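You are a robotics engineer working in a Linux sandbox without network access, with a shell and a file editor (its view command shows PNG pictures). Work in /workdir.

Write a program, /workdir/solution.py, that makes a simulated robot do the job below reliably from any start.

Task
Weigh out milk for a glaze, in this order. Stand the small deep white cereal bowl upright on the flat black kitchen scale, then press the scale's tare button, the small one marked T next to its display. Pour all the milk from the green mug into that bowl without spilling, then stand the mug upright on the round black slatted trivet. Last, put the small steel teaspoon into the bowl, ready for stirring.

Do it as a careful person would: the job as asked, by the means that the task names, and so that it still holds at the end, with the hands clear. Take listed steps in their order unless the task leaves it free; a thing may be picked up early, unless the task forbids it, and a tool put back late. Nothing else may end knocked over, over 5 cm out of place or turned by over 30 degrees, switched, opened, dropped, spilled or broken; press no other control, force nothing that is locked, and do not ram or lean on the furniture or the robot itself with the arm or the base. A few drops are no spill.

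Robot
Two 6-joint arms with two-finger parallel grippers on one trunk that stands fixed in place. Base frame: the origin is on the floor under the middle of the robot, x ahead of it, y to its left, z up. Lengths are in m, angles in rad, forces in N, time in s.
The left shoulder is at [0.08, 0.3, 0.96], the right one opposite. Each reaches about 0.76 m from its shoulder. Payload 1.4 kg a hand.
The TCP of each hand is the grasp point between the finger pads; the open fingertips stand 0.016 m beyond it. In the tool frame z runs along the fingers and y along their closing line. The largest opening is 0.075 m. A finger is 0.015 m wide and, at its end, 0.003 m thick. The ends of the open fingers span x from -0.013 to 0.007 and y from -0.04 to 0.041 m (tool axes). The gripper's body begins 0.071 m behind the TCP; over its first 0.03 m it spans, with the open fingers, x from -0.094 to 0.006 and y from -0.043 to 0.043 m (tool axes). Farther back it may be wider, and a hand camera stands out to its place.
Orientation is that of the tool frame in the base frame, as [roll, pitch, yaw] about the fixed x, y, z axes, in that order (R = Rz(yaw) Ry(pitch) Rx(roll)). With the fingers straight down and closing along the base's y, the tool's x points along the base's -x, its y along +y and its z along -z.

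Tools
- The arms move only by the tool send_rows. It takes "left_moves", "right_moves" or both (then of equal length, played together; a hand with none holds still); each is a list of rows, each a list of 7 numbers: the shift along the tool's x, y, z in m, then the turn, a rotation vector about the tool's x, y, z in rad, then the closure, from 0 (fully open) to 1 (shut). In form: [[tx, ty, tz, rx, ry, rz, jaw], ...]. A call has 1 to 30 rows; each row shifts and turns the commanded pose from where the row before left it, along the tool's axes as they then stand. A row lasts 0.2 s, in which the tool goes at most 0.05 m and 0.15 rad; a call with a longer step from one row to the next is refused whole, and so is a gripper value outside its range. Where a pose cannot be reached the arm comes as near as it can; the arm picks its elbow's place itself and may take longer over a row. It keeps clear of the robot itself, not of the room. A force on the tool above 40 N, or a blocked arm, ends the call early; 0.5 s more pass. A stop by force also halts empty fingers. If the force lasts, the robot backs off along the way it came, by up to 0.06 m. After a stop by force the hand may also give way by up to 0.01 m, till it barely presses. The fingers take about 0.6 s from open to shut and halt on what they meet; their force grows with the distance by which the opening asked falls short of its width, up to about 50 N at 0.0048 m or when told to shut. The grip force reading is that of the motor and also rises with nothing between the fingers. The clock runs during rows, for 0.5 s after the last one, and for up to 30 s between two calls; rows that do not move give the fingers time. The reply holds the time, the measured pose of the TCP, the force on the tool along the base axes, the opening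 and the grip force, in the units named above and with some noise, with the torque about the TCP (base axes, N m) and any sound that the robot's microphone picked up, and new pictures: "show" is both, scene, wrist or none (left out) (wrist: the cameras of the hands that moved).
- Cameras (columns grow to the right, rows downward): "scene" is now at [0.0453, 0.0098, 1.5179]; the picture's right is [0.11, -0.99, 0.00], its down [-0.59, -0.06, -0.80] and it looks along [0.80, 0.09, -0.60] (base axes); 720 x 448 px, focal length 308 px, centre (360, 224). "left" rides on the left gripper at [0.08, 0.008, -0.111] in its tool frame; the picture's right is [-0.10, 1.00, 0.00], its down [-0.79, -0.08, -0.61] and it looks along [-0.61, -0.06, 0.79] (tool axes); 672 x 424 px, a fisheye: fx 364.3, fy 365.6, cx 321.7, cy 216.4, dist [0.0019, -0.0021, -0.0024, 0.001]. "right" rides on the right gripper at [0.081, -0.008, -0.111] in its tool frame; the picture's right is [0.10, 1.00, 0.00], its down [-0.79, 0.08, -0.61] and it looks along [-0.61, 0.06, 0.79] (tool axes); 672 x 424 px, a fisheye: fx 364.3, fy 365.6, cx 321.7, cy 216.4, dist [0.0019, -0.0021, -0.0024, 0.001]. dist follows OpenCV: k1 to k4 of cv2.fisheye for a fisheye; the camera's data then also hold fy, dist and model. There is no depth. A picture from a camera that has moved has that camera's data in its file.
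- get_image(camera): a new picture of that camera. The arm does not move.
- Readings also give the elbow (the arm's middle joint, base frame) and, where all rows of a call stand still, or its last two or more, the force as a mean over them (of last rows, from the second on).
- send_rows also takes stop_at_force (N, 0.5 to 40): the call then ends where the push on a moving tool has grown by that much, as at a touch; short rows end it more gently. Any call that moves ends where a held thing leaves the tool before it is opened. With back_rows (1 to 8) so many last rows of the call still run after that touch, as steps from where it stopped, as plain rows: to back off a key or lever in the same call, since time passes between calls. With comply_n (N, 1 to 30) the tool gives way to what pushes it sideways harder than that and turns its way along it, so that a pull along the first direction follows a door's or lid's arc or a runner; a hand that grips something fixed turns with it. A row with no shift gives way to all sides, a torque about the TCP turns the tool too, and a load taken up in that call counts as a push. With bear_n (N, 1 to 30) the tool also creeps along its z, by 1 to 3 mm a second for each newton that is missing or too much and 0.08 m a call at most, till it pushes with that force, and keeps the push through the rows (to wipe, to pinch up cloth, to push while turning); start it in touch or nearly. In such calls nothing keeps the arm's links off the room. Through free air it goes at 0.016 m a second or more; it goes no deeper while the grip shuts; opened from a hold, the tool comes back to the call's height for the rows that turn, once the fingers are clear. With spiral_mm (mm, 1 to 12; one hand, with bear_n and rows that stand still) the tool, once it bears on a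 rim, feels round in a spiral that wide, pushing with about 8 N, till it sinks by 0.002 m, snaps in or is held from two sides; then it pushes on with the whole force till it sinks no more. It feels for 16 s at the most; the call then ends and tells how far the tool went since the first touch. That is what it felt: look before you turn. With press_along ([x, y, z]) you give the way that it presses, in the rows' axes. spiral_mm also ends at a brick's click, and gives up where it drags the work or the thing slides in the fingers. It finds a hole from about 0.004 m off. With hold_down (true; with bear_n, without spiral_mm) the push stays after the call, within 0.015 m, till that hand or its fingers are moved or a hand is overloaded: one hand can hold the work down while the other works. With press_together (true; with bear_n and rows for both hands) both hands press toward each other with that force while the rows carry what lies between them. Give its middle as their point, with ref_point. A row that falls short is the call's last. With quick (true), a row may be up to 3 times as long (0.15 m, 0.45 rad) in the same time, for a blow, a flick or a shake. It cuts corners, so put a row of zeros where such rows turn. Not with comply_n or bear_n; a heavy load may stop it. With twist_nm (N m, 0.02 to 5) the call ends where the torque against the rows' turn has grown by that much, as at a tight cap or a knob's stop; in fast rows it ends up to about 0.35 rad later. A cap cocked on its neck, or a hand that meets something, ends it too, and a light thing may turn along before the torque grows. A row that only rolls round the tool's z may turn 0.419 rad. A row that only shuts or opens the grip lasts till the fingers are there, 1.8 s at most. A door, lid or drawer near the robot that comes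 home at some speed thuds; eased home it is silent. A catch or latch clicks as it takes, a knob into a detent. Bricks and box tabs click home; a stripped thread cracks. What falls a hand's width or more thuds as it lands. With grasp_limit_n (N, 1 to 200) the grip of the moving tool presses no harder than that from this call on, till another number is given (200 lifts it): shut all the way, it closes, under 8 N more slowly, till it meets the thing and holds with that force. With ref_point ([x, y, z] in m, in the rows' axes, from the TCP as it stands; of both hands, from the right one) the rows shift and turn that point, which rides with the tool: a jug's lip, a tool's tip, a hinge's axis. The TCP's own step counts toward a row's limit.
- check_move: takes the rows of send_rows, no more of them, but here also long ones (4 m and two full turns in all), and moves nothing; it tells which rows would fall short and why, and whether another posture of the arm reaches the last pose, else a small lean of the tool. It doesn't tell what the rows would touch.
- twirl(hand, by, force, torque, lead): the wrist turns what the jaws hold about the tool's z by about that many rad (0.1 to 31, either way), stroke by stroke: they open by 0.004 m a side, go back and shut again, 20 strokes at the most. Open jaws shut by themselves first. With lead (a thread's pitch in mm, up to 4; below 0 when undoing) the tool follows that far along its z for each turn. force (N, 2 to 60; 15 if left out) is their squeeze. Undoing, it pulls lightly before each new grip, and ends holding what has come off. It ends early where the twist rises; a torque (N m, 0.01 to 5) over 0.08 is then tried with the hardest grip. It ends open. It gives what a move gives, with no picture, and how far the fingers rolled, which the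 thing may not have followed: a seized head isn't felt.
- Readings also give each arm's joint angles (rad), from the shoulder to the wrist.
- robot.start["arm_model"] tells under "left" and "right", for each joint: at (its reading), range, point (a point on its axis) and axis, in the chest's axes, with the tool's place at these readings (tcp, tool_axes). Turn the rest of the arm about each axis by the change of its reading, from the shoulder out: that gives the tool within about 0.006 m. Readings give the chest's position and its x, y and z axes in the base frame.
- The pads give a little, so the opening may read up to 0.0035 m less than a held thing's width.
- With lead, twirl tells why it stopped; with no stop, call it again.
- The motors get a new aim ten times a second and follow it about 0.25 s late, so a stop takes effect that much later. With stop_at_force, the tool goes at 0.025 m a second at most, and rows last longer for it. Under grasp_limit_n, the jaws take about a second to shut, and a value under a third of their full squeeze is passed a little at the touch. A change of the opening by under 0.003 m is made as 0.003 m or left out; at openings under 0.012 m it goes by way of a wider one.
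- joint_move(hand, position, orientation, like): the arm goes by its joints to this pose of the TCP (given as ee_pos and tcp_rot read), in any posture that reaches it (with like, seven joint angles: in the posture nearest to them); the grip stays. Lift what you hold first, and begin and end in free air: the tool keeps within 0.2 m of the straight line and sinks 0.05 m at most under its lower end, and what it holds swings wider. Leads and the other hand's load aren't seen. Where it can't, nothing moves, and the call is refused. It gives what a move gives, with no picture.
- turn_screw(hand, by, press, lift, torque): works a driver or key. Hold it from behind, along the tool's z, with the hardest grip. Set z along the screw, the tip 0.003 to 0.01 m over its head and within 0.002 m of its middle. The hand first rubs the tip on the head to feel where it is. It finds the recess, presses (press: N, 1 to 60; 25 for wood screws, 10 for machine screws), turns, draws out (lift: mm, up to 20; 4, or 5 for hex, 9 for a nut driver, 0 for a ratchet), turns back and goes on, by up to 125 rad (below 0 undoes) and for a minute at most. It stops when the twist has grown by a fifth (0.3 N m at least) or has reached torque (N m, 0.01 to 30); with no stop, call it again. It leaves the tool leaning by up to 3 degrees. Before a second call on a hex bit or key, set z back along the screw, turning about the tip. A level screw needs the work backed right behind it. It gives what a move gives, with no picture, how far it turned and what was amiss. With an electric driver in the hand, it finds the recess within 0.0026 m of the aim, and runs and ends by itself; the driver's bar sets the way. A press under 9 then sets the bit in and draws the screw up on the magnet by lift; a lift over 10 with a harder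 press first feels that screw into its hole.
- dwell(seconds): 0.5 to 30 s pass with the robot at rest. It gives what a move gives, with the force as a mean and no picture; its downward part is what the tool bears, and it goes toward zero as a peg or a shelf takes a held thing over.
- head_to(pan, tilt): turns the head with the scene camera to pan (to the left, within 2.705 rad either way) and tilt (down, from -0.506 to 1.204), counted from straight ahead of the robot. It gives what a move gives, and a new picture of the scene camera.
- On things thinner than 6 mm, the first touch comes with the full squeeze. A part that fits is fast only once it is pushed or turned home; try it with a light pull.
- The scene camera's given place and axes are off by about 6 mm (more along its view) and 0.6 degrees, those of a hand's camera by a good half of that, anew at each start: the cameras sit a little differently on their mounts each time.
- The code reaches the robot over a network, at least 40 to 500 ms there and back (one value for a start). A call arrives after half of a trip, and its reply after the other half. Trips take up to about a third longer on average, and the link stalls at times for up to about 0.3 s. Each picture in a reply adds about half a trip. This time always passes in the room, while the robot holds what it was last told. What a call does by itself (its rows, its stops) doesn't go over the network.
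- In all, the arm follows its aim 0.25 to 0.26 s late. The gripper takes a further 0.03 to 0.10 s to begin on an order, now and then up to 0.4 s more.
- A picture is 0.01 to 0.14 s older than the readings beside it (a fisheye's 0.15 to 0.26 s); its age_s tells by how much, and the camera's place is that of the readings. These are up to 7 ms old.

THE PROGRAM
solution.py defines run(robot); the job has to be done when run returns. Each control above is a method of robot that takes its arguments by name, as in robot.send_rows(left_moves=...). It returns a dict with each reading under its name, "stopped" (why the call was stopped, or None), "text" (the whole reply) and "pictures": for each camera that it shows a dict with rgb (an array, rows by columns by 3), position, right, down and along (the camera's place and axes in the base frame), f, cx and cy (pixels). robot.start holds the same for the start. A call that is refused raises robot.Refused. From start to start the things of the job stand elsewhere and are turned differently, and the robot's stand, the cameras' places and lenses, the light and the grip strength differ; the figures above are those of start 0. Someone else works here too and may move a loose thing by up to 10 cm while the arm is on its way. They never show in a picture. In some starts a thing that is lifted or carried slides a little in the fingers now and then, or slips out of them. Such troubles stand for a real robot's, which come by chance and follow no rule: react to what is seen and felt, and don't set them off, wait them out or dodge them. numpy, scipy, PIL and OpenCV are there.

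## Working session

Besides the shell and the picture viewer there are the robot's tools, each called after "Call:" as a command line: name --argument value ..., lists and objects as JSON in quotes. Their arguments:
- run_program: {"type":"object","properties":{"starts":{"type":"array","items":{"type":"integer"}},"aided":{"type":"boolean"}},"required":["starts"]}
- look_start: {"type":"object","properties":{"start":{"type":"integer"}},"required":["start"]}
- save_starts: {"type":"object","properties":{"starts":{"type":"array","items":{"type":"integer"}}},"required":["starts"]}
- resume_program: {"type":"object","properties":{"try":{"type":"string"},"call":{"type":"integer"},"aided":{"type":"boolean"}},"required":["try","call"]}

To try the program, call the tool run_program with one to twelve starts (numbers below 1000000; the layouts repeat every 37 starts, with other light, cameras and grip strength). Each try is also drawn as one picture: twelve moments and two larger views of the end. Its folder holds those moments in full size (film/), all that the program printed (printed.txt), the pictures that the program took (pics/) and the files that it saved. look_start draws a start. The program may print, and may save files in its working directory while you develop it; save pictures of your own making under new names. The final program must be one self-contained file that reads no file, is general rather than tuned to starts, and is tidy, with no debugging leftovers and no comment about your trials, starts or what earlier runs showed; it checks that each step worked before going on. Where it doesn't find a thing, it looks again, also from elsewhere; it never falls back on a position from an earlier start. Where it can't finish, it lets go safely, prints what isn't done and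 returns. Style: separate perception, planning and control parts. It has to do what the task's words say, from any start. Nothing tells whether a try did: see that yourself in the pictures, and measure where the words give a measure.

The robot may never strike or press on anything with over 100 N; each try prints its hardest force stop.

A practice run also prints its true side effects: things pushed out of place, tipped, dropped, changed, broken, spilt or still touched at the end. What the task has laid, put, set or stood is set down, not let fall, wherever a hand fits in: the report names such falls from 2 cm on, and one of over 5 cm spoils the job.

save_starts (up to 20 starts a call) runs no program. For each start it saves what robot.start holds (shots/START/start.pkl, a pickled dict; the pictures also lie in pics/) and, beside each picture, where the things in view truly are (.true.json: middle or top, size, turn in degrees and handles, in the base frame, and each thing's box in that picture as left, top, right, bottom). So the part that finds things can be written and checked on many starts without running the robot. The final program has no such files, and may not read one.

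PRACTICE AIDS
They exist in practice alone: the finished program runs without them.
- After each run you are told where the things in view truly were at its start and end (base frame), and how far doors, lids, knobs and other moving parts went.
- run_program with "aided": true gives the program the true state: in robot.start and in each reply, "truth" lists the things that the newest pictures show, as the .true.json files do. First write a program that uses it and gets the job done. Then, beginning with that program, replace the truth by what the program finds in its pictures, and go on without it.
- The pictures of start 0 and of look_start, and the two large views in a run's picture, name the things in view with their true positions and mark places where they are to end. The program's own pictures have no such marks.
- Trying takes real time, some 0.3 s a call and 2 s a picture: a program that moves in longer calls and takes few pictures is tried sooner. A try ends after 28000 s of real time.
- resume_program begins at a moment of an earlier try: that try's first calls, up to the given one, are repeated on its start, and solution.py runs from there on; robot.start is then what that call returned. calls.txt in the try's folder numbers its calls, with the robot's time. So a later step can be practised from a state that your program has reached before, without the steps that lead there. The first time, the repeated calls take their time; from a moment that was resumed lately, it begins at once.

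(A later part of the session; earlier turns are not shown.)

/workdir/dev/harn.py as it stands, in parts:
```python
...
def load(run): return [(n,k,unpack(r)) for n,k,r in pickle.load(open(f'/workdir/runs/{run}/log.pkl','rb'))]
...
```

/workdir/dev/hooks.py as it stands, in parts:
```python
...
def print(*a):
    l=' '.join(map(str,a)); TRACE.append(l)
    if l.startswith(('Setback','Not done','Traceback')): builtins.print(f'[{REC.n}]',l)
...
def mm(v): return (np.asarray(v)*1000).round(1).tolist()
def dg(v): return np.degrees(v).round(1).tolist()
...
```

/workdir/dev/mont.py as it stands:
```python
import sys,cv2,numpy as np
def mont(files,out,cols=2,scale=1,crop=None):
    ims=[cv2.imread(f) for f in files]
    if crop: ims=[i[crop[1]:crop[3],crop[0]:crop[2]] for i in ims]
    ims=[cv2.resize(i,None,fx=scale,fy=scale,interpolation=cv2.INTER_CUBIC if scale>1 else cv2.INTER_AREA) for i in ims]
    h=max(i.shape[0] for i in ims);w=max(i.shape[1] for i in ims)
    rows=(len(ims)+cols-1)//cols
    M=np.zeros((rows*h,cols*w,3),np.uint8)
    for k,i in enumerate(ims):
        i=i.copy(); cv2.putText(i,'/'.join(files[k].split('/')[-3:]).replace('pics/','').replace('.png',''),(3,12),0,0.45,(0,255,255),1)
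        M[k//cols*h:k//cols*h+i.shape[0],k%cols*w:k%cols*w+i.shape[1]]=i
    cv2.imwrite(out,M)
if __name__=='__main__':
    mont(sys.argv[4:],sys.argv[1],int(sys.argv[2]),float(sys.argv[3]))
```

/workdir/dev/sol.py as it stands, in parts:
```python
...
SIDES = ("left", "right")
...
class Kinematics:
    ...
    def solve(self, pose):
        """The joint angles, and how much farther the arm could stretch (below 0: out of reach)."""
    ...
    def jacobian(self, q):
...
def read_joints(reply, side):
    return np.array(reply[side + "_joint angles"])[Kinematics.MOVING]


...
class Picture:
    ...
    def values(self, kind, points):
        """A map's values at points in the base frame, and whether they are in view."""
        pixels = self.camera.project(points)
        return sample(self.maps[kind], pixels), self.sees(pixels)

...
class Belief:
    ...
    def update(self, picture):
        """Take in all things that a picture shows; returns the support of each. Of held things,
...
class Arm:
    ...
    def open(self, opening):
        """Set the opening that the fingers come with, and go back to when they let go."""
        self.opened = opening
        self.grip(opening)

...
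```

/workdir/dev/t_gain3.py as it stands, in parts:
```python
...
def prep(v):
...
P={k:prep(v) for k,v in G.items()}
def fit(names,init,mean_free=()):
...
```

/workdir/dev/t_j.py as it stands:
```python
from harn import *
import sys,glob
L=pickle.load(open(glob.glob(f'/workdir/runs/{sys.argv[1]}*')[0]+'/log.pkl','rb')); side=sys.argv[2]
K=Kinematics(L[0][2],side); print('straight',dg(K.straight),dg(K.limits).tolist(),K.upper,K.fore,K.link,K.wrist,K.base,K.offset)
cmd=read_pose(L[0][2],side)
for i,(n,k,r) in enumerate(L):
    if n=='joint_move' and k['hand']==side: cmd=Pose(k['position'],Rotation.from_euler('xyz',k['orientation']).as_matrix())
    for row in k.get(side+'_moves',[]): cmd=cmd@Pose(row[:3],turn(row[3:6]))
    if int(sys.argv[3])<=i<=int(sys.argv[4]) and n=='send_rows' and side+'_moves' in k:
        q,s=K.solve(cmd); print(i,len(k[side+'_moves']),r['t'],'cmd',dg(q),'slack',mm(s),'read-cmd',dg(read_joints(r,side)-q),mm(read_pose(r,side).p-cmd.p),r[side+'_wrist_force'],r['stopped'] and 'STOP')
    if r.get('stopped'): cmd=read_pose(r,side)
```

```bash
cd /workdir/dev; cat > t_gain5.py <<'E'
from t_gain3 import *
for d in D:
    if d['run'][4:] in sys.argv[1:] and d['side']=='left':
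        J=K['left'].jacobian(d['q'])[:,3:]; A=np.hstack([J,np.eye(6)]); pr=np.diag(1/np.array([.2]*3+[.005]*3+[.005]*3)**2)
        x=np.linalg.solve(A.T@d['Lam']@A+pr,A.T@d['eta'])
        print(d['run'],d['i'],dg(d['q']),'lag',dg(d['lag']),'way',d['way'].round(0)[3:],'err456',dg(x[:3]),'rest',dg(x[3:6]),mm(x[6:]),len(d['good']))
E
python t_gain5.py start62 start49; python t_j.py 047_start62 left 10 33; cd ..; python dev/mont.py /tmp/m.png 3 0.8 runs/047_start62/ov_030.jpg runs/047_start62/ov_033.jpg runs/047_start62/ov_049.jpg runs/047_start62/ov_051.jpg runs/046_start62/ov_029.jpg runs/046_start62/ov_014.jpg
```

```text
045_start49 7 [24.2 36.2 66.6 30.7 90.4  0.3] lag [ 0.2  0.8 -0.4 -0.3 -0.1  0. ] way [-1.  1.  1.] err456 [ 4.8  0.3 -1.8] rest [-0.   0.1 -0. ] [13.3  0.8 -5.3] 3
045_start49 10 [-3.  34.1 61.6 40.9 74.4 33.3] lag [-0.3 -0.7  1.4 -0.7 -0.4  0.1] way [-1. -1.  1.] err456 [ 0.2  0.3 -0.7] rest [ 0.1  0.1 -0. ] [ 6.1 -4.4  9.2] 1
045_start49 19 [25.4 35.8 65.9 27.2 90.4  2.2] lag [ 0.2  0.7 -0.2 -0.5  0.1  0.2] way [-1.  1.  1.] err456 [ 4.9  0.3 -1.6] rest [-0.   0.1 -0. ] [13.4  1.3 -5.6] 3
045_start49 22 [-3.1 35.1 61.  41.6 74.4 33.2] lag [-0.1 -1.6  1.7 -1.4 -0.2  0.2] way [-1. -1.  1.] err456 [ 4.6  0.2 -1.2] rest [ 0.   0.1 -0. ] [11.3 -3.5 -3.8] 2
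045_start49 25 [  3.7  32.2  73.6  24.6 104.4  40.2] lag [ 0.3 -1.1  0.5 -0.5  0.5  0.2] way [-1.  1.  1.] err456 [ 4.5  0.1 -1.3] rest [0.  0.1 0. ] [11.8 -2.6 -5. ] 1
045_start49 53 [23.6 27.5 69.1 43.7 87.7 57.4] lag [ 0.2  0.9 -1.   0.  -0.   0.3] way [-1.  1.  1.] err456 [ 4.4  0.7 -1.5] rest [ 0.   0.1 -0. ] [12.6 -1.7 -4.9] 2
045_start49 56 [ 38.4  45.4  54.5  38.3  92.2 -74.3] lag [ 0.2  0.9 -0.6  0.5  0.4 -0.3] way [-1.  1. -1.] err456 [ 5.   0.8 -1.8] rest [-0.   0.1 -0. ] [15.1  2.9 -7.3] 3
045_start49 58 [ 38.3  50.8  51.6  36.1  92.3 -74.3] lag [-0.   0.7 -0.3 -0.7  0.  -0.4] way [-1.  1. -1.] err456 [ 5.   0.6 -1.9] rest [-0.   0.1 -0. ] [14.7  2.7 -6.8] 3
045_start49 64 [28.8 28.2 67.7 42.  89.4  1.4] lag [-0.3 -1.2  0.6 -0.1 -0.2  0.3] way [ 1. -1.  1.] err456 [ 4.8  0.3 -1.8] rest [ 0.   0.1 -0. ] [11.9 -1.1 -6.2] 3
045_start49 188 [28.7 28.4 66.7 41.7 89.7  1.6] lag [ 0.1  0.5 -0.2 -0.4  0.   0. ] way [-1.  1.  1.] err456 [ 4.7  0.7 -1.4] rest [-0.   0.1 -0. ] [11.8 -0.1 -6. ] 2
045_start49 209 [  7.4  52.7  39.2  78.8  75.1 116. ] lag [ 0.2  1.  -1.3  7.2 -0.5  0.5] way [ 1. -1.  1.] err456 [ 3.1  2.1 -1.3] rest [ 0.   0.1 -0. ] [ 5.9 -4.2 -6.8] 1
047_start49 7 [24.1 36.3 66.7 30.3 90.1  0.1] lag [ 0.3  0.7 -0.5  0.1  0.2  0.2] way [-1.  1.  1.] err456 [ 4.8  0.3 -1.8] rest [-0.   0.1 -0. ] [13.4  0.4 -5.4] 3
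047_start49 10 [-3.2 34.4 61.9 41.  74.2 33.2] lag [-0.1 -1.2  1.4 -0.9 -0.3  0.1] way [-1. -1.  1.] err456 [-0.7  0.3 -0.9] rest [ 0.1  0.2 -0. ] [ 6.1 -4.6 12.7] 1
047_start49 19 [25.3 35.8 66.1 27.4 90.1  2.2] lag [ 0.1  0.5 -0.2 -0.7  0.1  0.2] way [-1.  1.  1.] err456 [ 4.9  0.3 -1.8] rest [-0.   0.1 -0. ] [12.9  0.1 -5.7] 3
047_start49 22 [-3.2 34.6 62.  40.8 74.4 33.1] lag [-0.2 -1.2  1.  -0.7 -0.4  0.3] way [-1. -1.  1.] err456 [ 4.5  0.2 -1.3] rest [ 0.   0.1 -0. ] [11.6 -4.3 -3.6] 2
047_start49 25 [  3.6  32.1  73.6  24.8 104.4  40.2] lag [ 0.2 -1.1  0.8 -0.9  0.2  0.1] way [-1.  1.  1.] err456 [ 4.5  0.1 -1.4] rest [0.  0.1 0. ] [12.3 -2.7 -4.9] 1
047_start49 52 [23.5 27.5 68.6 44.1 87.6 57.3] lag [ 0.2  0.7 -0.4 -0.2  0.   0.3] way [-1.  1.  1.] err456 [ 4.3  0.7 -1.4] rest [ 0.   0.1 -0.1] [12.9 -1.4 -5. ] 2
047_start49 55 [ 38.3  46.1  53.   39.5  92.2 -74.2] lag [ 0.3  0.5  0.3 -0.3  0.2 -0.4] way [-1.  1. -1.] err456 [ 5.   0.5 -1.8] rest [-0.   0.1 -0. ] [15.4  4.4 -7.2] 3
047_start49 57 [ 38.1  51.2  51.   36.4  92.  -74.4] lag [ 0.   0.7 -0.4 -0.4  0.1 -0.3] way [-1.  1. -1.] err456 [ 5.1  0.4 -2. ] rest [-0.   0.1 -0. ] [14.2  2.6 -6.9] 3
047_start49 64 [28.6 27.9 67.9 41.9 89.   1. ] lag [-0.3 -1.   0.4  0.2 -0.1  0.6] way [ 1. -1.  1.] err456 [ 4.7  0.5 -2.1] rest [ 0.   0.1 -0. ] [11.5 -2.1 -6.5] 3
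047_start49 135 [28.4 28.2 67.1 41.4 89.4  1.5] lag [ 0.2  0.5 -0.4 -0.1  0.1  0.1] way [-1.  1.  1.] err456 [ 4.6  0.8 -1.5] rest [-0.   0.1 -0. ] [11.7 -0.2 -6.8] 2
047_start49 156 [  8.1  46.   50.3  76.5  76.7 117.2] lag [ 0.1  0.8 -0.4  0.2 -0.5  0.2] way [ 1. -1.  1.] err456 [ 1.4  1.1 -1.1] rest [ 0.  0. -0.] [-0.  -0.  -0.1] 1
047_start49 182 [ 20.2  33.   62.2  35.6  70.9 -85.3] lag [-0.2 -1.2  0.3 -0.1 -0.2 -0. ] way [ 1. -1. -1.] err456 [ 4.8  0.5 -1.5] rest [-0.   0.1 -0.1] [14.   1.5 -7.3] 3
047_start62 7 [16.9 41.5 50.6 49.  90.1  0.1] lag [ 0.3  0.3  0.7 -0.4  0.2  0.2] way [-1.  1.  1.] err456 [6.6 0.9 5.1] rest [-0.   0.2 -0. ] [16.3  5.2 -5.8] 3
047_start62 10 [-11.1  34.3  62.4  39.   75.7  28.2] lag [-0.4 -1.1  0.5 -0.5 -0.5  0.4] way [-1. -1.  1.] err456 [6.6 0.8 5.1] rest [ 0.   0.1 -0. ] [17.2 -2.8 -6.5] 2
047_start62 14 [  2.5  40.7  52.9  53.3 122.2  68.5] lag [ 0.2 -0.8  0.5 -0.7  0.3  0.2] way [-1.  1.  1.] err456 [ 0.2 -0.7  1.1] rest [-0.1  0.1  0. ] [8.4 5.3 5.7] 1
047_start62 23 [17.9 38.3 54.9 41.1 89.9 -4.3] lag [ 0.   1.  -1.2  0.8 -0.1  0. ] way [-1.  1.  1.] err456 [6.5 0.7 5.1] rest [-0.   0.1 -0. ] [17.2  5.2 -7.1] 3
047_start62 26 [-13.   31.7  67.1  36.3  74.1  26.1] lag [-0.3 -0.6 -0.5  0.4 -0.5 -0.1] way [-1. -1.  1.] err456 [6.5 0.8 5.1] rest [ 0.   0.1 -0. ] [18.1 -3.3 -6.9] 2
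047_start62 30 [ -8.1  41.2  52.3  54.2  57.4 -78.4] lag [ 0.2 -1.7  1.5 -1.3 -0.5 -0.2] way [-1. -1. -1.] err456 [3.  0.3 5.2] rest [-0.   0.2 -0.1] [15.1  6.1  8.1] 3
047_start62 42 [17.9 38.9 54.5 41.5 90.2 -4.2] lag [ 0.2  0.6 -0.5  0.3  0.1  0.2] way [-1.  1.  1.] err456 [6.6 0.7 5.1] rest [-0.   0.1 -0. ] [17.   5.2 -7.2] 3
047_start62 45 [-13.3  32.   66.2  36.6  73.9  26.1] lag [-0.1 -1.3  1.1 -0.8 -0.1  0.3] way [-1. -1.  1.] err456 [6.6 0.8 5.1] rest [ 0.   0.1 -0. ] [18.6 -3.5 -7. ] 2
047_start62 49 [ -8.3  40.2  54.3  54.7  58.5 -79.5] lag [ 0.2 -1.2  0.8 -0.5 -0.3 -0.2] way [-1. -1. -1.] err456 [3.3 0.5 5.4] rest [-0.   0.2 -0.1] [16.1  5.8  7.2] 2
047_start62 51 [ -6.4  42.2  60.5  45.2  59.5 -76.8] lag [ 0.4  0.8  0.1 -0.2  0.5  0.6] way [-1.  1.  1.] err456 [5.4 2.8 8.2] rest [ 0.   0.1 -0. ] [ 7.3 -1.6 -3. ] 1
047_start62 60 [17.9 39.  54.4 41.4 90.1 -4.3] lag [ 0.2  0.7 -0.6  0.3  0.1  0.2] way [-1.  1.  1.] err456 [6.5 0.7 5.1] rest [-0.   0.1 -0. ] [17.4  5.2 -7. ] 3
047_start62 63 [-13.3  31.3  67.6  35.9  73.9  25.9] lag [-0.2 -0.6 -0.1 -0.3 -0.2  0.4] way [-1. -1.  1.] err456 [6.6 0.8 5.1] rest [ 0.   0.1 -0. ] [18.  -3.1 -6.6] 2
047_start62 67 [ -8.3  39.5  55.7  53.7  58.6 -79.3] lag [ 0.2 -0.8  0.3 -0.  -0.3 -0.4] way [-1. -1. -1.] err456 [4.4 0.6 5.4] rest [-0.   0.2 -0.1] [17.8  6.1  2.3] 2
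047_start62 69 [ -6.   42.3  59.2  45.8  59.6 -76.4] lag [ 0.3  0.7  0.7 -0.9  0.3  0.4] way [-1.  1.  1.] err456 [4.5 2.4 8.2] rest [ 0.   0.1 -0. ] [12.9 -2.5 -8.2] 1
047_start62 78 [17.6 38.8 54.6 41.4 90.  -4.4] lag [ 0.5  0.9 -0.8  0.2  0.2  0.3] way [-1.  1.  1.] err456 [6.6 0.7 5. ] rest [-0.   0.1 -0. ] [17.3  5.3 -7.3] 3
047_start62 81 [-13.2  31.4  67.8  35.6  74.   25.9] lag [-0.3 -0.7 -0.3  0.2 -0.5  0.3] way [-1. -1.  1.] err456 [6.6 0.7 5.1] rest [ 0.   0.1 -0. ] [18.  -3.1 -6.6] 2
047_start62 85 [ -8.   38.7  56.   53.3  58.9 -79.2] lag [ 0.  -0.2  0.4 -0.2 -0.6 -0.2] way [-1. -1. -1.] err456 [4.  0.5 5.3] rest [-0.   0.3 -0.1] [17.3  5.9  5.5] 2
047_start62 87 [ -6.3  41.8  60.9  44.6  59.3 -76.3] lag [ 0.4  0.9  0.1 -0.2  0.6  0.3] way [-1. -0.  1.] err456 [4.8 2.5 8. ] rest [ 0.   0.1 -0. ] [13.3 -2.9 -7.1] 1
046_start62 7 [16.9 41.3 51.  48.9 90.2  0. ] lag [ 0.3  0.5  0.3 -0.3  0.1  0.3] way [-1.  1.  1.] err456 [6.6 1.  5.1] rest [-0.   0.2 -0. ] [16.3  4.7 -6. ] 3
046_start62 10 [-11.2  34.6  62.   39.3  75.5  28.3] lag [-0.3 -1.4  1.  -0.8 -0.4  0.3] way [-1. -0.  1.] err456 [6.7 0.8 5.1] rest [ 0.   0.1 -0. ] [16.7 -2.3 -5.9] 2
046_start62 14 [  2.5  40.9  52.5  53.5 122.1  68.5] lag [ 0.3 -0.9  0.7 -0.8  0.6  0.4] way [-1.  1.  1.] err456 [ 0.8 -0.7  0.8] rest [-0.1  0.1  0. ] [9.  5.3 3.8] 1
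046_start62 23 [17.8 38.1 55.3 41.5 89.9 -4.2] lag [ 0.1  1.2 -1.6  0.6 -0.1  0.1] way [-1.  1.  1.] err456 [6.5 0.8 5. ] rest [-0.   0.1 -0. ] [16.9  5.1 -7.1] 3
046_start62 26 [-12.9  32.1  66.4  37.   74.1  26.1] lag [-0.4 -1.   0.1 -0.2 -0.5  0.2] way [-1. -1.  1.] err456 [6.5 0.9 5.1] rest [ 0.   0.1 -0. ] [17.8 -3.5 -6.7] 2
046_start62 29 [  2.4  40.   53.9  52.7 121.9  68.5] lag [ 0.2  0.8 -0.6  0.2  0.3  0.1] way [1. 1. 1.] err456 [ 4.6 -0.7  2.3] rest [-0.   0.1  0. ] [11.9  5.3 -8.8] 1
046_start62 32 [  0.2  42.6  57.4  45.  119.8  66.2] lag [-0.2  0.7 -0.9  0.6 -0.3  0. ] way [-0. -1. -1.] err456 [ 4.2 -1.8  0.5] rest [-0.   0.1  0. ] [12.5  4.3 -8.4] 1
046_start62 55 [14.1 18.2 81.7 38.8 85.9 49.9] lag [ 0.3  0.8 -1.1 -0.2 -0.2  0.5] way [-1. -1.  1.] err456 [6.5 1.3 5. ] rest [-0.   0.2 -0.1] [17.1  1.  -5.6] 2
046_start62 58 [ 31.5  31.8  77.2  28.   92.6 -80.1] lag [ 0.1  0.8 -0.5 -0.2  0.3 -0.4] way [-1.  1. -1.] err456 [6.9 0.9 5.1] rest [-0.   0.2 -0. ] [21.8  5.7 -4.9] 2
046_start62 61 [ 31.5  36.7  76.5  23.8  93.2 -80.5] lag [ 0.1 -0.7  0.5 -0.4 -0.2 -0.1] way [-1.  1. -1.] err456 [7.  0.6 4.9] rest [-0.   0.2 -0.1] [22.1  7.  -5.7] 2
046_start62 65 [20.6 31.5 56.5 55.6 89.4 -4.9] lag [-0.3  0.2 -0.2  0.4 -0.2  0.5] way [ 1. -1.  1.] err456 [6.5 0.7 4.4] rest [-0.   0.2 -0. ] [16.5  2.8 -6.7] 2
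046_start62 130 [20.6 31.3 56.2 55.  89.9 -3.9] lag [ 0.   0.5 -0.  -0.   0.1  0.1] way [-1.  1.  1.] err456 [6.4 0.9 5.1] rest [-0.   0.2 -0. ] [17.6  4.9 -6.9] 2
046_start62 151 [ 12.7  53.4  37.6  73.3  75.  106.2] lag [ 0.3  1.4 -1.7 12.6 -0.3  0.3] way [ 1. -1.  1.] err456 [7.  3.6 4.9] rest [-0.1  0.  -0. ] [  5.5  -4.  -18.1] 1
046_start62 160 [ 12.7  53.7  38.   73.2  75.1 106.5] lag [ 0.2  1.1 -2.1 12.8 -0.5  0.4] way [ 1. -1.  1.] err456 [7.7 4.  4.7] rest [-0.1  0.  -0. ] [  5.1  -5.4 -18.8] 1
046_start62 169 [ 12.7  53.5  37.4  73.2  75.  106.9] lag [ 0.3  1.3 -1.7 12.7 -0.3  0.2] way [ 1. -1.  1.] err456 [7.8 3.1 4.8] rest [-0.1  0.  -0. ] [  6.5  -1.6 -23. ] 1
046_start62 178 [ 12.6  53.5  37.5  73.2  75.  106.6] lag [ 0.3  1.3 -1.7 12.7 -0.3  0.3] way [ 1. -1.  1.] err456 [9.2 2.2 4.8] rest [-0.1  0.2 -0.1] [ 19.1   0.2 -17.3] 2
046_start62 187 [ 12.9  54.   36.   72.6  75.  106.5] lag [ 0.2  0.8 -0.2 13.2 -0.3  0.2] way [ 1. -1.  1.] err456 [8.4 3.7 4.9] rest [-0.1  0.  -0. ] [  6.   -2.6 -21.2] 1
straight 13.8 [[-148.0, 173.0], [-88.0, 118.0], [2.0, 175.0], [-88.0, 88.0], [2.0, 178.0], [-118.0, 118.0]] 0.2639921400345094 0.2522320360303187 0.07400139000000003 [-0.0440278   0.         -0.16637698] [0.0598 0.3    0.9599] 0.020000249998437525
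11 2 20.1 cmd [-11.5  33.3  62.9  38.5  75.2  28.6] slack 46.7 read-cmd [ 0.4  1.1 -0.4  0.5  0.5  0. ] [ 1.1 -1.7 -8.3] [6.6, 0.6, 1.4] None
12 9 22.6 cmd [  2.8  45.6  35.6  66.  122.6  68.8] slack 9.3 read-cmd [-0.5 -0.4  0.1 -0.  -0.7 -0.4] [-0.6  1.9  2. ] [-12.7, 2.9, -6.9] None
13 3 23.8 cmd [  2.7  39.8  53.4  52.6 122.6  68.8] slack 30.6 read-cmd [-0.2  0.8 -0.5  0.7 -0.3 -0.2] [-0.2  1.8 -5.8] [11.4, -0.5, 4.2] None
15 2 25.2 cmd [  2.7  39.8  53.4  52.6 122.6  68.8] slack 30.6 read-cmd [-0.2  0.8 -0.2  0.4 -0.3 -0.2] [-0.1  1.7 -7.2] [9.8, -0.7, 3.2] None
16 10 27.9 cmd [  5.4  38.7  43.7  64.8 123.7  71.5] slack 17.5 read-cmd [-0.1  0.1  1.6 -1.2 -0.2 -0.3] [ 1.   0.8 -8.3] [-1.4, 1.3, -2.3] None
17 11 30.7 cmd [-23.4 -16.6  99.6  61.7  86.1 -10.5] slack 138.1 read-cmd [ 0.5  0.3 -0.3  0.1  0.5  0.5] [ 1.  -0.7  0.4] [1.1, -1.6, 0.1] None
19 2 33.0 cmd [-23.4 -16.6  99.6  61.7  86.1 -10.5] slack 138.1 read-cmd [ 0.2  0.3 -0.3  0.1  0.4  0. ] [0.9 0.4 0.3] [0.2, -1.2, 1.6] None
22 14 39.7 cmd [17.9 39.3 53.7 41.9 89.8 -4.3] slack 31.0 read-cmd [-0.  -1.   1.2 -0.8  0.1 -0. ] [-1.1  0.9  4.2] [-10.0, 3.6, -3.2] None
24 10 42.7 cmd [-13.3  33.   53.1  48.1  73.6  26.1] slack 30.1 read-cmd [ 0.4  0.7  0.6 -0.3  0.6  0.1] [  1.7  -1.9 -10.6] [10.8, 2.2, 3.7] None
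25 3 44.1 cmd [-13.3  31.1  66.6  36.8  73.6  26.1] slack 53.8 read-cmd [ 0.3  0.6  0.5 -0.4  0.5  0.1] [ 1.2 -1.5 -8.3] [9.4, 2.4, 3.5] None
27 2 45.8 cmd [-13.3  31.1  66.6  36.8  73.6  26.1] slack 53.8 read-cmd [ 0.3  0.6  0.5 -0.4  0.5  0.1] [ 1.1 -1.5 -8.6] [5.0, 1.8, 1.4] None
28 18 50.1 cmd [ -7.8  45.2  36.2  66.3  56.9 -78.6] slack 9.8 read-cmd [-0.2 -1.   1.  -0.9  0.5  0.2] [-0.5  3.6  4. ] [-8.1, -2.2, -4.4] None
29 3 51.3 cmd [ -7.8  39.5  53.8  52.9  56.9 -78.6] slack 31.2 read-cmd [-0.2  1.7 -1.5  1.3  0.5  0.2] [ 0.8  3.6 -9. ] [11.2, 3.6, 4.5] None
31 8 53.9 cmd [ -6.   43.2  60.5  45.1  60.2 -75.9] slack 42.3 read-cmd [-0.3 -0.8  0.2 -0.2 -0.4 -0.4] [0.4 1.7 7.4] [-8.4, -0.3, -1.1] None
32 3 55.1 cmd [ -5.9  43.3  58.8  46.6  60.5 -76.5] slack 39.3 read-cmd [-0.2 -0.6  1.  -0.7 -0.2  0.2] [-0.7  1.6  0.8] [-6.0, 0.0, -1.8] None
```

View /tmp/m.png

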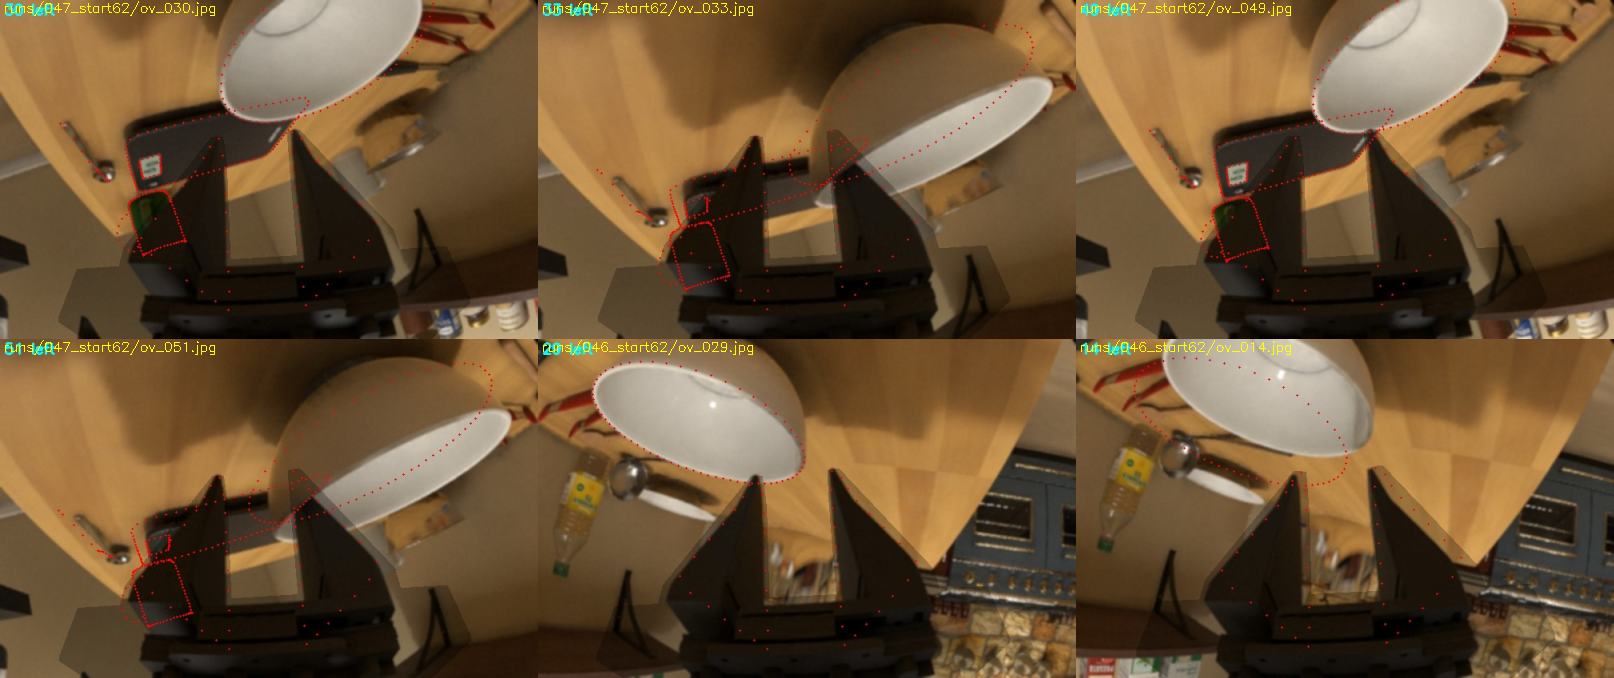

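```bash
cd /workdir/dev; cat > t_age.py <<'E'
from harn import *
import glob
for run in ('047_start62','047_start49','047_start47','047_start57','046_start60','046_start64'):
    L=pickle.load(open(f'/workdir/runs/{run}/log.pkl','rb')); o=[]
    for i,(n,k,r) in enumerate(L[:40]):
        if n=='get_image' and k['camera']=='left' and L[i-1][0]=='send_rows':
            p=r['pictures']['left']; o.append('%d: %.2f (%d rows)'%(i,r['t']-p['age_s']-L[i-1][2]['t']+.5,len(L[i-1][1]['left_moves'])))
    print(run,*o)
E
python t_age.py; cat > t_gain6.py <<'E'
from t_gain3 import *
G=pickle.load(open('/tmp/G.pkl','rb')); P={k:prep(v) for k,v in G.items()}
names=['off1','off2','off3','off4','off5','off6','flex2','flex4','way1','baseshift','basetilt','toolturn','toolshift']
init=[.006,.005,.005,.035,.018,.04,.008,.07,.0023]+[.008]*3+[.005]*2+[.003]*6
lab=names[:9]+['bx','by','bz','tx','ty','r1','r2','r3','s1','s2','s3']
def sgn(side): return np.ones(20) if side=='left' else np.array([1]*9+[1,-1,1,-1,1,-1,1,-1,1,-1,1.])
S=np.diag(np.array(init)**2); mu=np.zeros(20)
for it in range(150):
    ms,cs=[],[]
    for (run,side),(z,C,A) in P.items():
        H=np.hstack([A[n] for n in names])*sgn(side); N=.004**2*C['driftturn']+.0014**2*C['driftshift']+.48*np.eye(len(z))
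        Kk=S@H.T@np.linalg.inv(H@S@H.T+N); ms.append(mu+Kk@(z-H@mu)); cs.append(S-Kk@H@S)
    ms=np.array(ms); mu=ms.mean(0); S=np.cov(ms.T,bias=True)+np.mean(cs,0)
sd=np.sqrt(np.diag(S)); np.set_printoptions(linewidth=200,suppress=True)
for l,m,s,c in zip(lab,mu,sd,S/np.outer(sd,sd)): print('%6s %7.4f %.4f'%(l,m,s),' '.join('%4.1f'%x if abs(x)>.45 else '   .' for x in c))
print(np.linalg.lstsq(np.c_[ms[:,3:6],np.ones(len(ms))],ms[:,9:12],rcond=None)[0].round(4))
E
OMP_NUM_THREADS=1 python t_gain6.py
```

```text
  off1 -0.0004 0.0054  1.0  0.6    .    .  0.9    . -0.5    .    .    . -0.6    .    .    .    .    .    .    .    . -0.6
  off2  0.0113 0.0053  0.6  1.0 -0.6    .  0.5    . -0.5    .    .    .    . -0.5    . -0.5    .    .    .    .    . -0.5
  off3 -0.0044 0.0053    . -0.6  1.0    .    .    .    .    .  0.5    .    .  0.6    .    .  0.6    .    .    .    .    .
  off4  0.0077 0.0361    .    .    .  1.0    .    .    .    .    .  1.0    . -0.7    .    .    .    .    .  0.5    .    .
  off5  0.0021 0.0199  0.9  0.5    .    .  1.0    .    .    .    .    . -0.8    . -0.5    .    .    .    .    .    . -0.5
  off6  0.0066 0.0409    .    .    .    .    .  1.0    .    .    .    .  0.7    .    .    .    .    .    .  0.5    .    .
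 flex2  0.0047 0.0097 -0.5 -0.5    .    .    .    .  1.0    .    .    .    .    .    .    .  0.6    .    .    .    .  0.5
 flex4  0.0557 0.0228    .    .    .    .    .    .    .  1.0    .    .    .    .    .    .    .    .    .    .    .    .
  way1 -0.0023 0.0002    .    .  0.5    .    .    .    .    .  1.0    .    .  0.5    .    .    .    .    .    .    .    .
    bx  0.0002 0.0085    .    .    .  1.0    .    .    .    .    .  1.0    . -0.6    .    .    .    .    .  0.5    .    .
    by -0.0001 0.0026 -0.6    .    .    . -0.8  0.7    .    .    .    .  1.0    .  0.5    .    .    .    .    .    .    .
    bz -0.0031 0.0021    . -0.5  0.6 -0.7    .    .    .    .  0.5 -0.6    .  1.0    .    .    .    .    .    .    .    .
    tx  0.0002 0.0028    .    .    .    . -0.5    .    .    .    .    .  0.5    .  1.0    .    .    .    .    .    .    .
    ty -0.0121 0.0047    . -0.5    .    .    .    .    .    .    .    .    .    .    .  1.0    .    .    .    .    .    .
    r1  0.0015 0.0020    .    .  0.6    .    .    .  0.6    .    .    .    .    .    .    .  1.0    .    .    .    .    .
    r2 -0.0008 0.0022    .    .    .    .    .    .    .    .    .    .    .    .    .    .    .  1.0    .    .    .  0.5
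    r3 -0.0006 0.0031    .    .    .    .    .    .    .    .    .    .    .    .    .    .    .    .  1.0    .    .    .
    s1  0.0028 0.0003    .    .    .  0.5    .  0.5    .    .    .  0.5    .    .    .    .    .    .    .  1.0    .    .
    s2  0.0001 0.0003    .    .    .    .    .    .    .    .    .    .    .    .    .    .    .    .    .    .  1.0    .
    s3 -0.0037 0.0009 -0.6 -0.5    .    . -0.5    .  0.5    .    .    .    .    .    .    .    .  0.5    .    .    .  1.0
[[ 0.2359  0.013  -0.0327]
 [-0.0063 -0.0918 -0.0138]
 [-0.0076  0.03   -0.0082]
 [-0.0015 -0.0002 -0.0027]]Traceback (most recent call last):
  File "/workdir/dev/t_age.py", line 7, in <module>
    p=r['pictures']['left']; o.append('%d: %.2f (%d rows)'%(i,r['t']-p['age_s']-L[i-1][2]['t']+.5,len(L[i-1][1]['left_moves'])))
                                                              ~^^^^^
KeyError: 't'
```

```bash
cd /workdir/dev; python - <<'E'
import pickle
L=pickle.load(open('/workdir/runs/047_start62/log.pkl','rb'))
for i in (13,14): print(L[i][0],[k for k in L[i][2]], L[i][2].get('t'), {c:{a:b for a,b in p.items() if a!='rgb'} for c,p in L[i][2]['pictures'].items()}, L[i][2]['text'][:600])
E
cat > t_gain7.py <<'E'
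from t_gain3 import *
import t_gain3
G=pickle.load(open('/tmp/G.pkl','rb'))
f0=t_gain3.feats; J0={s:K[s].jacobian(read_joints(L[0][2],s)) for s in SIDES}
def show(t,r): print(t,'%.0f (from %.0f)'%(r[0],r[2]),{k:round(float(v),4) for k,v in r[1].items()},flush=True)
def feats(d):
    F=f0(d); J=K[d['side']].jacobian(d['q']); Z=J0[d['side']]
    for j in range(3,6):
        F['c%d'%(j+1)]=J[:,[j]]-np.r_[0,0,0,Z[3:,j]][:,None]
        F['j%d'%(j+1)]=J[:,[j]]-J[:,:3]@np.linalg.solve(Z[3:,:3],Z[3:,[j]])
    for j in (1,2,3): F['fl%d'%(j+1)]=-J[:,[j]]*J[5,j]
    return F
t_gain3.feats=feats
P.clear(); P.update({k:prep(v) for k,v in G.items()})
com={'off1':.006,'off2':.01,'off3':.01,'fl2':.02,'fl3':.02,'fl4':.04,'toolturn':.004,'toolshift':.003,'driftturn':.004,'driftshift':.0013,'noise':.9}
for t,ex in (('old',{'off4':.03,'off5':.02,'off6':.04}),('shift',{'c4':.03,'c5':.02,'c6':.04}),('joints',{'j4':.03,'j5':.02,'j6':.04}),('shift+base',{'c4':.03,'c5':.02,'c6':.04,'baseshift':.003}),('shift+way',{'c4':.03,'c5':.02,'c6':.04,'way1':.003})):
    m={**com,**ex}; show(t,fit(list(m),list(m.values())))
E
OMP_NUM_THREADS=1 python t_gain7.py
```

```text
send_rows ['stopped', 'text', 't', 'left_ee_pos', 'left_tcp_rot', 'left_wrist_force', 'left_moment', 'left_opening', 'left_finger_force', 'left_joint angles', 'left_elbow', 'right_ee_pos', 'right_tcp_rot', 'right_wrist_force', 'right_moment', 'right_opening', 'right_finger_force', 'right_joint angles', 'right_elbow', "left joints allow a turn about the tool's z of", 'chest position', 'chest axes', 'head pan, tilt', 'truth', 'pictures'] 23.8 {} t: 23.8
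left_ee_pos: [0.6181, 0.3301, 0.9982]
left_tcp_rot: [-2.688, 0.663, -1.658]
left_wrist_force: [11.4, -0.5, 4.2]
left_moment: [-0.06, 0.07, 0.0]
left_opening: 0.036
left_finger_force: 0.0
left_joint angles: [0.044, 0.71, 0.0, 0.923, 0.93, 2.133, 1.196]
left_elbow: [0.2519, 0.2918, 1.16]
right_ee_pos: [0.2972, -0.3997, 1.0586]
right_tcp_rot: [3.14, 0.484, 2.843]
right_wrist_force: [1.5, 1.1, 1.4]
right_moment: [-0.04, -0.05, -0.04]
right_opening: 0.075
right_finger_force: 0.1
right_joint angles: [-0.415, -0.286, 0.0, 1.782, 1.166, 1.515, -0.105]
right_elbow: [0.0098, -0.278, 1.213]
left 
get_image ['stopped', 'text', 'taken', 'truth', 'pictures'] None {'left': {'position': array([0.553 , 0.2133, 1.0257]), 'right': array([-0.8582,  0.4217, -0.2927]), 'down': array([-0.1844,  0.279 ,  0.9424]), 'along': array([ 0.4791,  0.8627, -0.1616]), 'f': 364.3, 'cx': 321.7, 'cy': 216.4, 'fy': 365.6, 'dist': array([ 0.0019, -0.0021, -0.0024,  0.001 ]), 'model': 'fisheye', 'age_s': 0.2}} taken
old 6318 (from 7245) {'off1': 0.0081, 'off2': 0.0228, 'off3': 0.031, 'fl2': 0.0001, 'fl3': 0.0002, 'fl4': 0.0449, 'toolturn': 0.0026, 'toolshift': 0.0025, 'driftturn': 0.0051, 'driftshift': 0.0032, 'noise': 0.4805, 'off4': 0.0411, 'off5': 0.0197, 'off6': 0.0394}
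shift 5871 (from 6284) {'off1': 0.0018, 'off2': 0.0001, 'off3': 0.0043, 'fl2': 0.0001, 'fl3': 0.0002, 'fl4': 0.0656, 'toolturn': 0.0019, 'toolshift': 0.0023, 'driftturn': 0.0052, 'driftshift': 0.0026, 'noise': 0.524, 'c4': 0.0351, 'c5': 0.0171, 'c6': 0.042}
joints 6123 (from 6908) {'off1': 0.006, 'off2': 0.0001, 'off3': 0.0055, 'fl2': 0.0001, 'fl3': 0.0002, 'fl4': 0.0653, 'toolturn': 0.0024, 'toolshift': 0.0021, 'driftturn': 0.0052, 'driftshift': 0.0032, 'noise': 0.4793, 'j4': 0.0428, 'j5': 0.021, 'j6': 0.0382}
shift+base 5871 (from 6310) {'off1': 0.0017, 'off2': 0.0001, 'off3': 0.0043, 'fl2': 0.0001, 'fl3': 0.0002, 'fl4': 0.0656, 'toolturn': 0.0019, 'toolshift': 0.0023, 'driftturn': 0.0052, 'driftshift': 0.0026, 'noise': 0.5239, 'c4': 0.0351, 'c5': 0.0171, 'c6': 0.042, 'baseshift': 0.0001}
shift+way 5184 (from 5394) {'off1': 0.002, 'off2': 0.0001, 'off3': 0.0059, 'fl2': 0.003, 'fl3': 0.0001, 'fl4': 0.0578, 'toolturn': 0.0023, 'toolshift': 0.0025, 'driftturn': 0.0045, 'driftshift': 0.0016, 'noise': 0.498, 'c4': 0.0354, 'c5': 0.0173, 'c6': 0.0418, 'way1': 0.0023}
```

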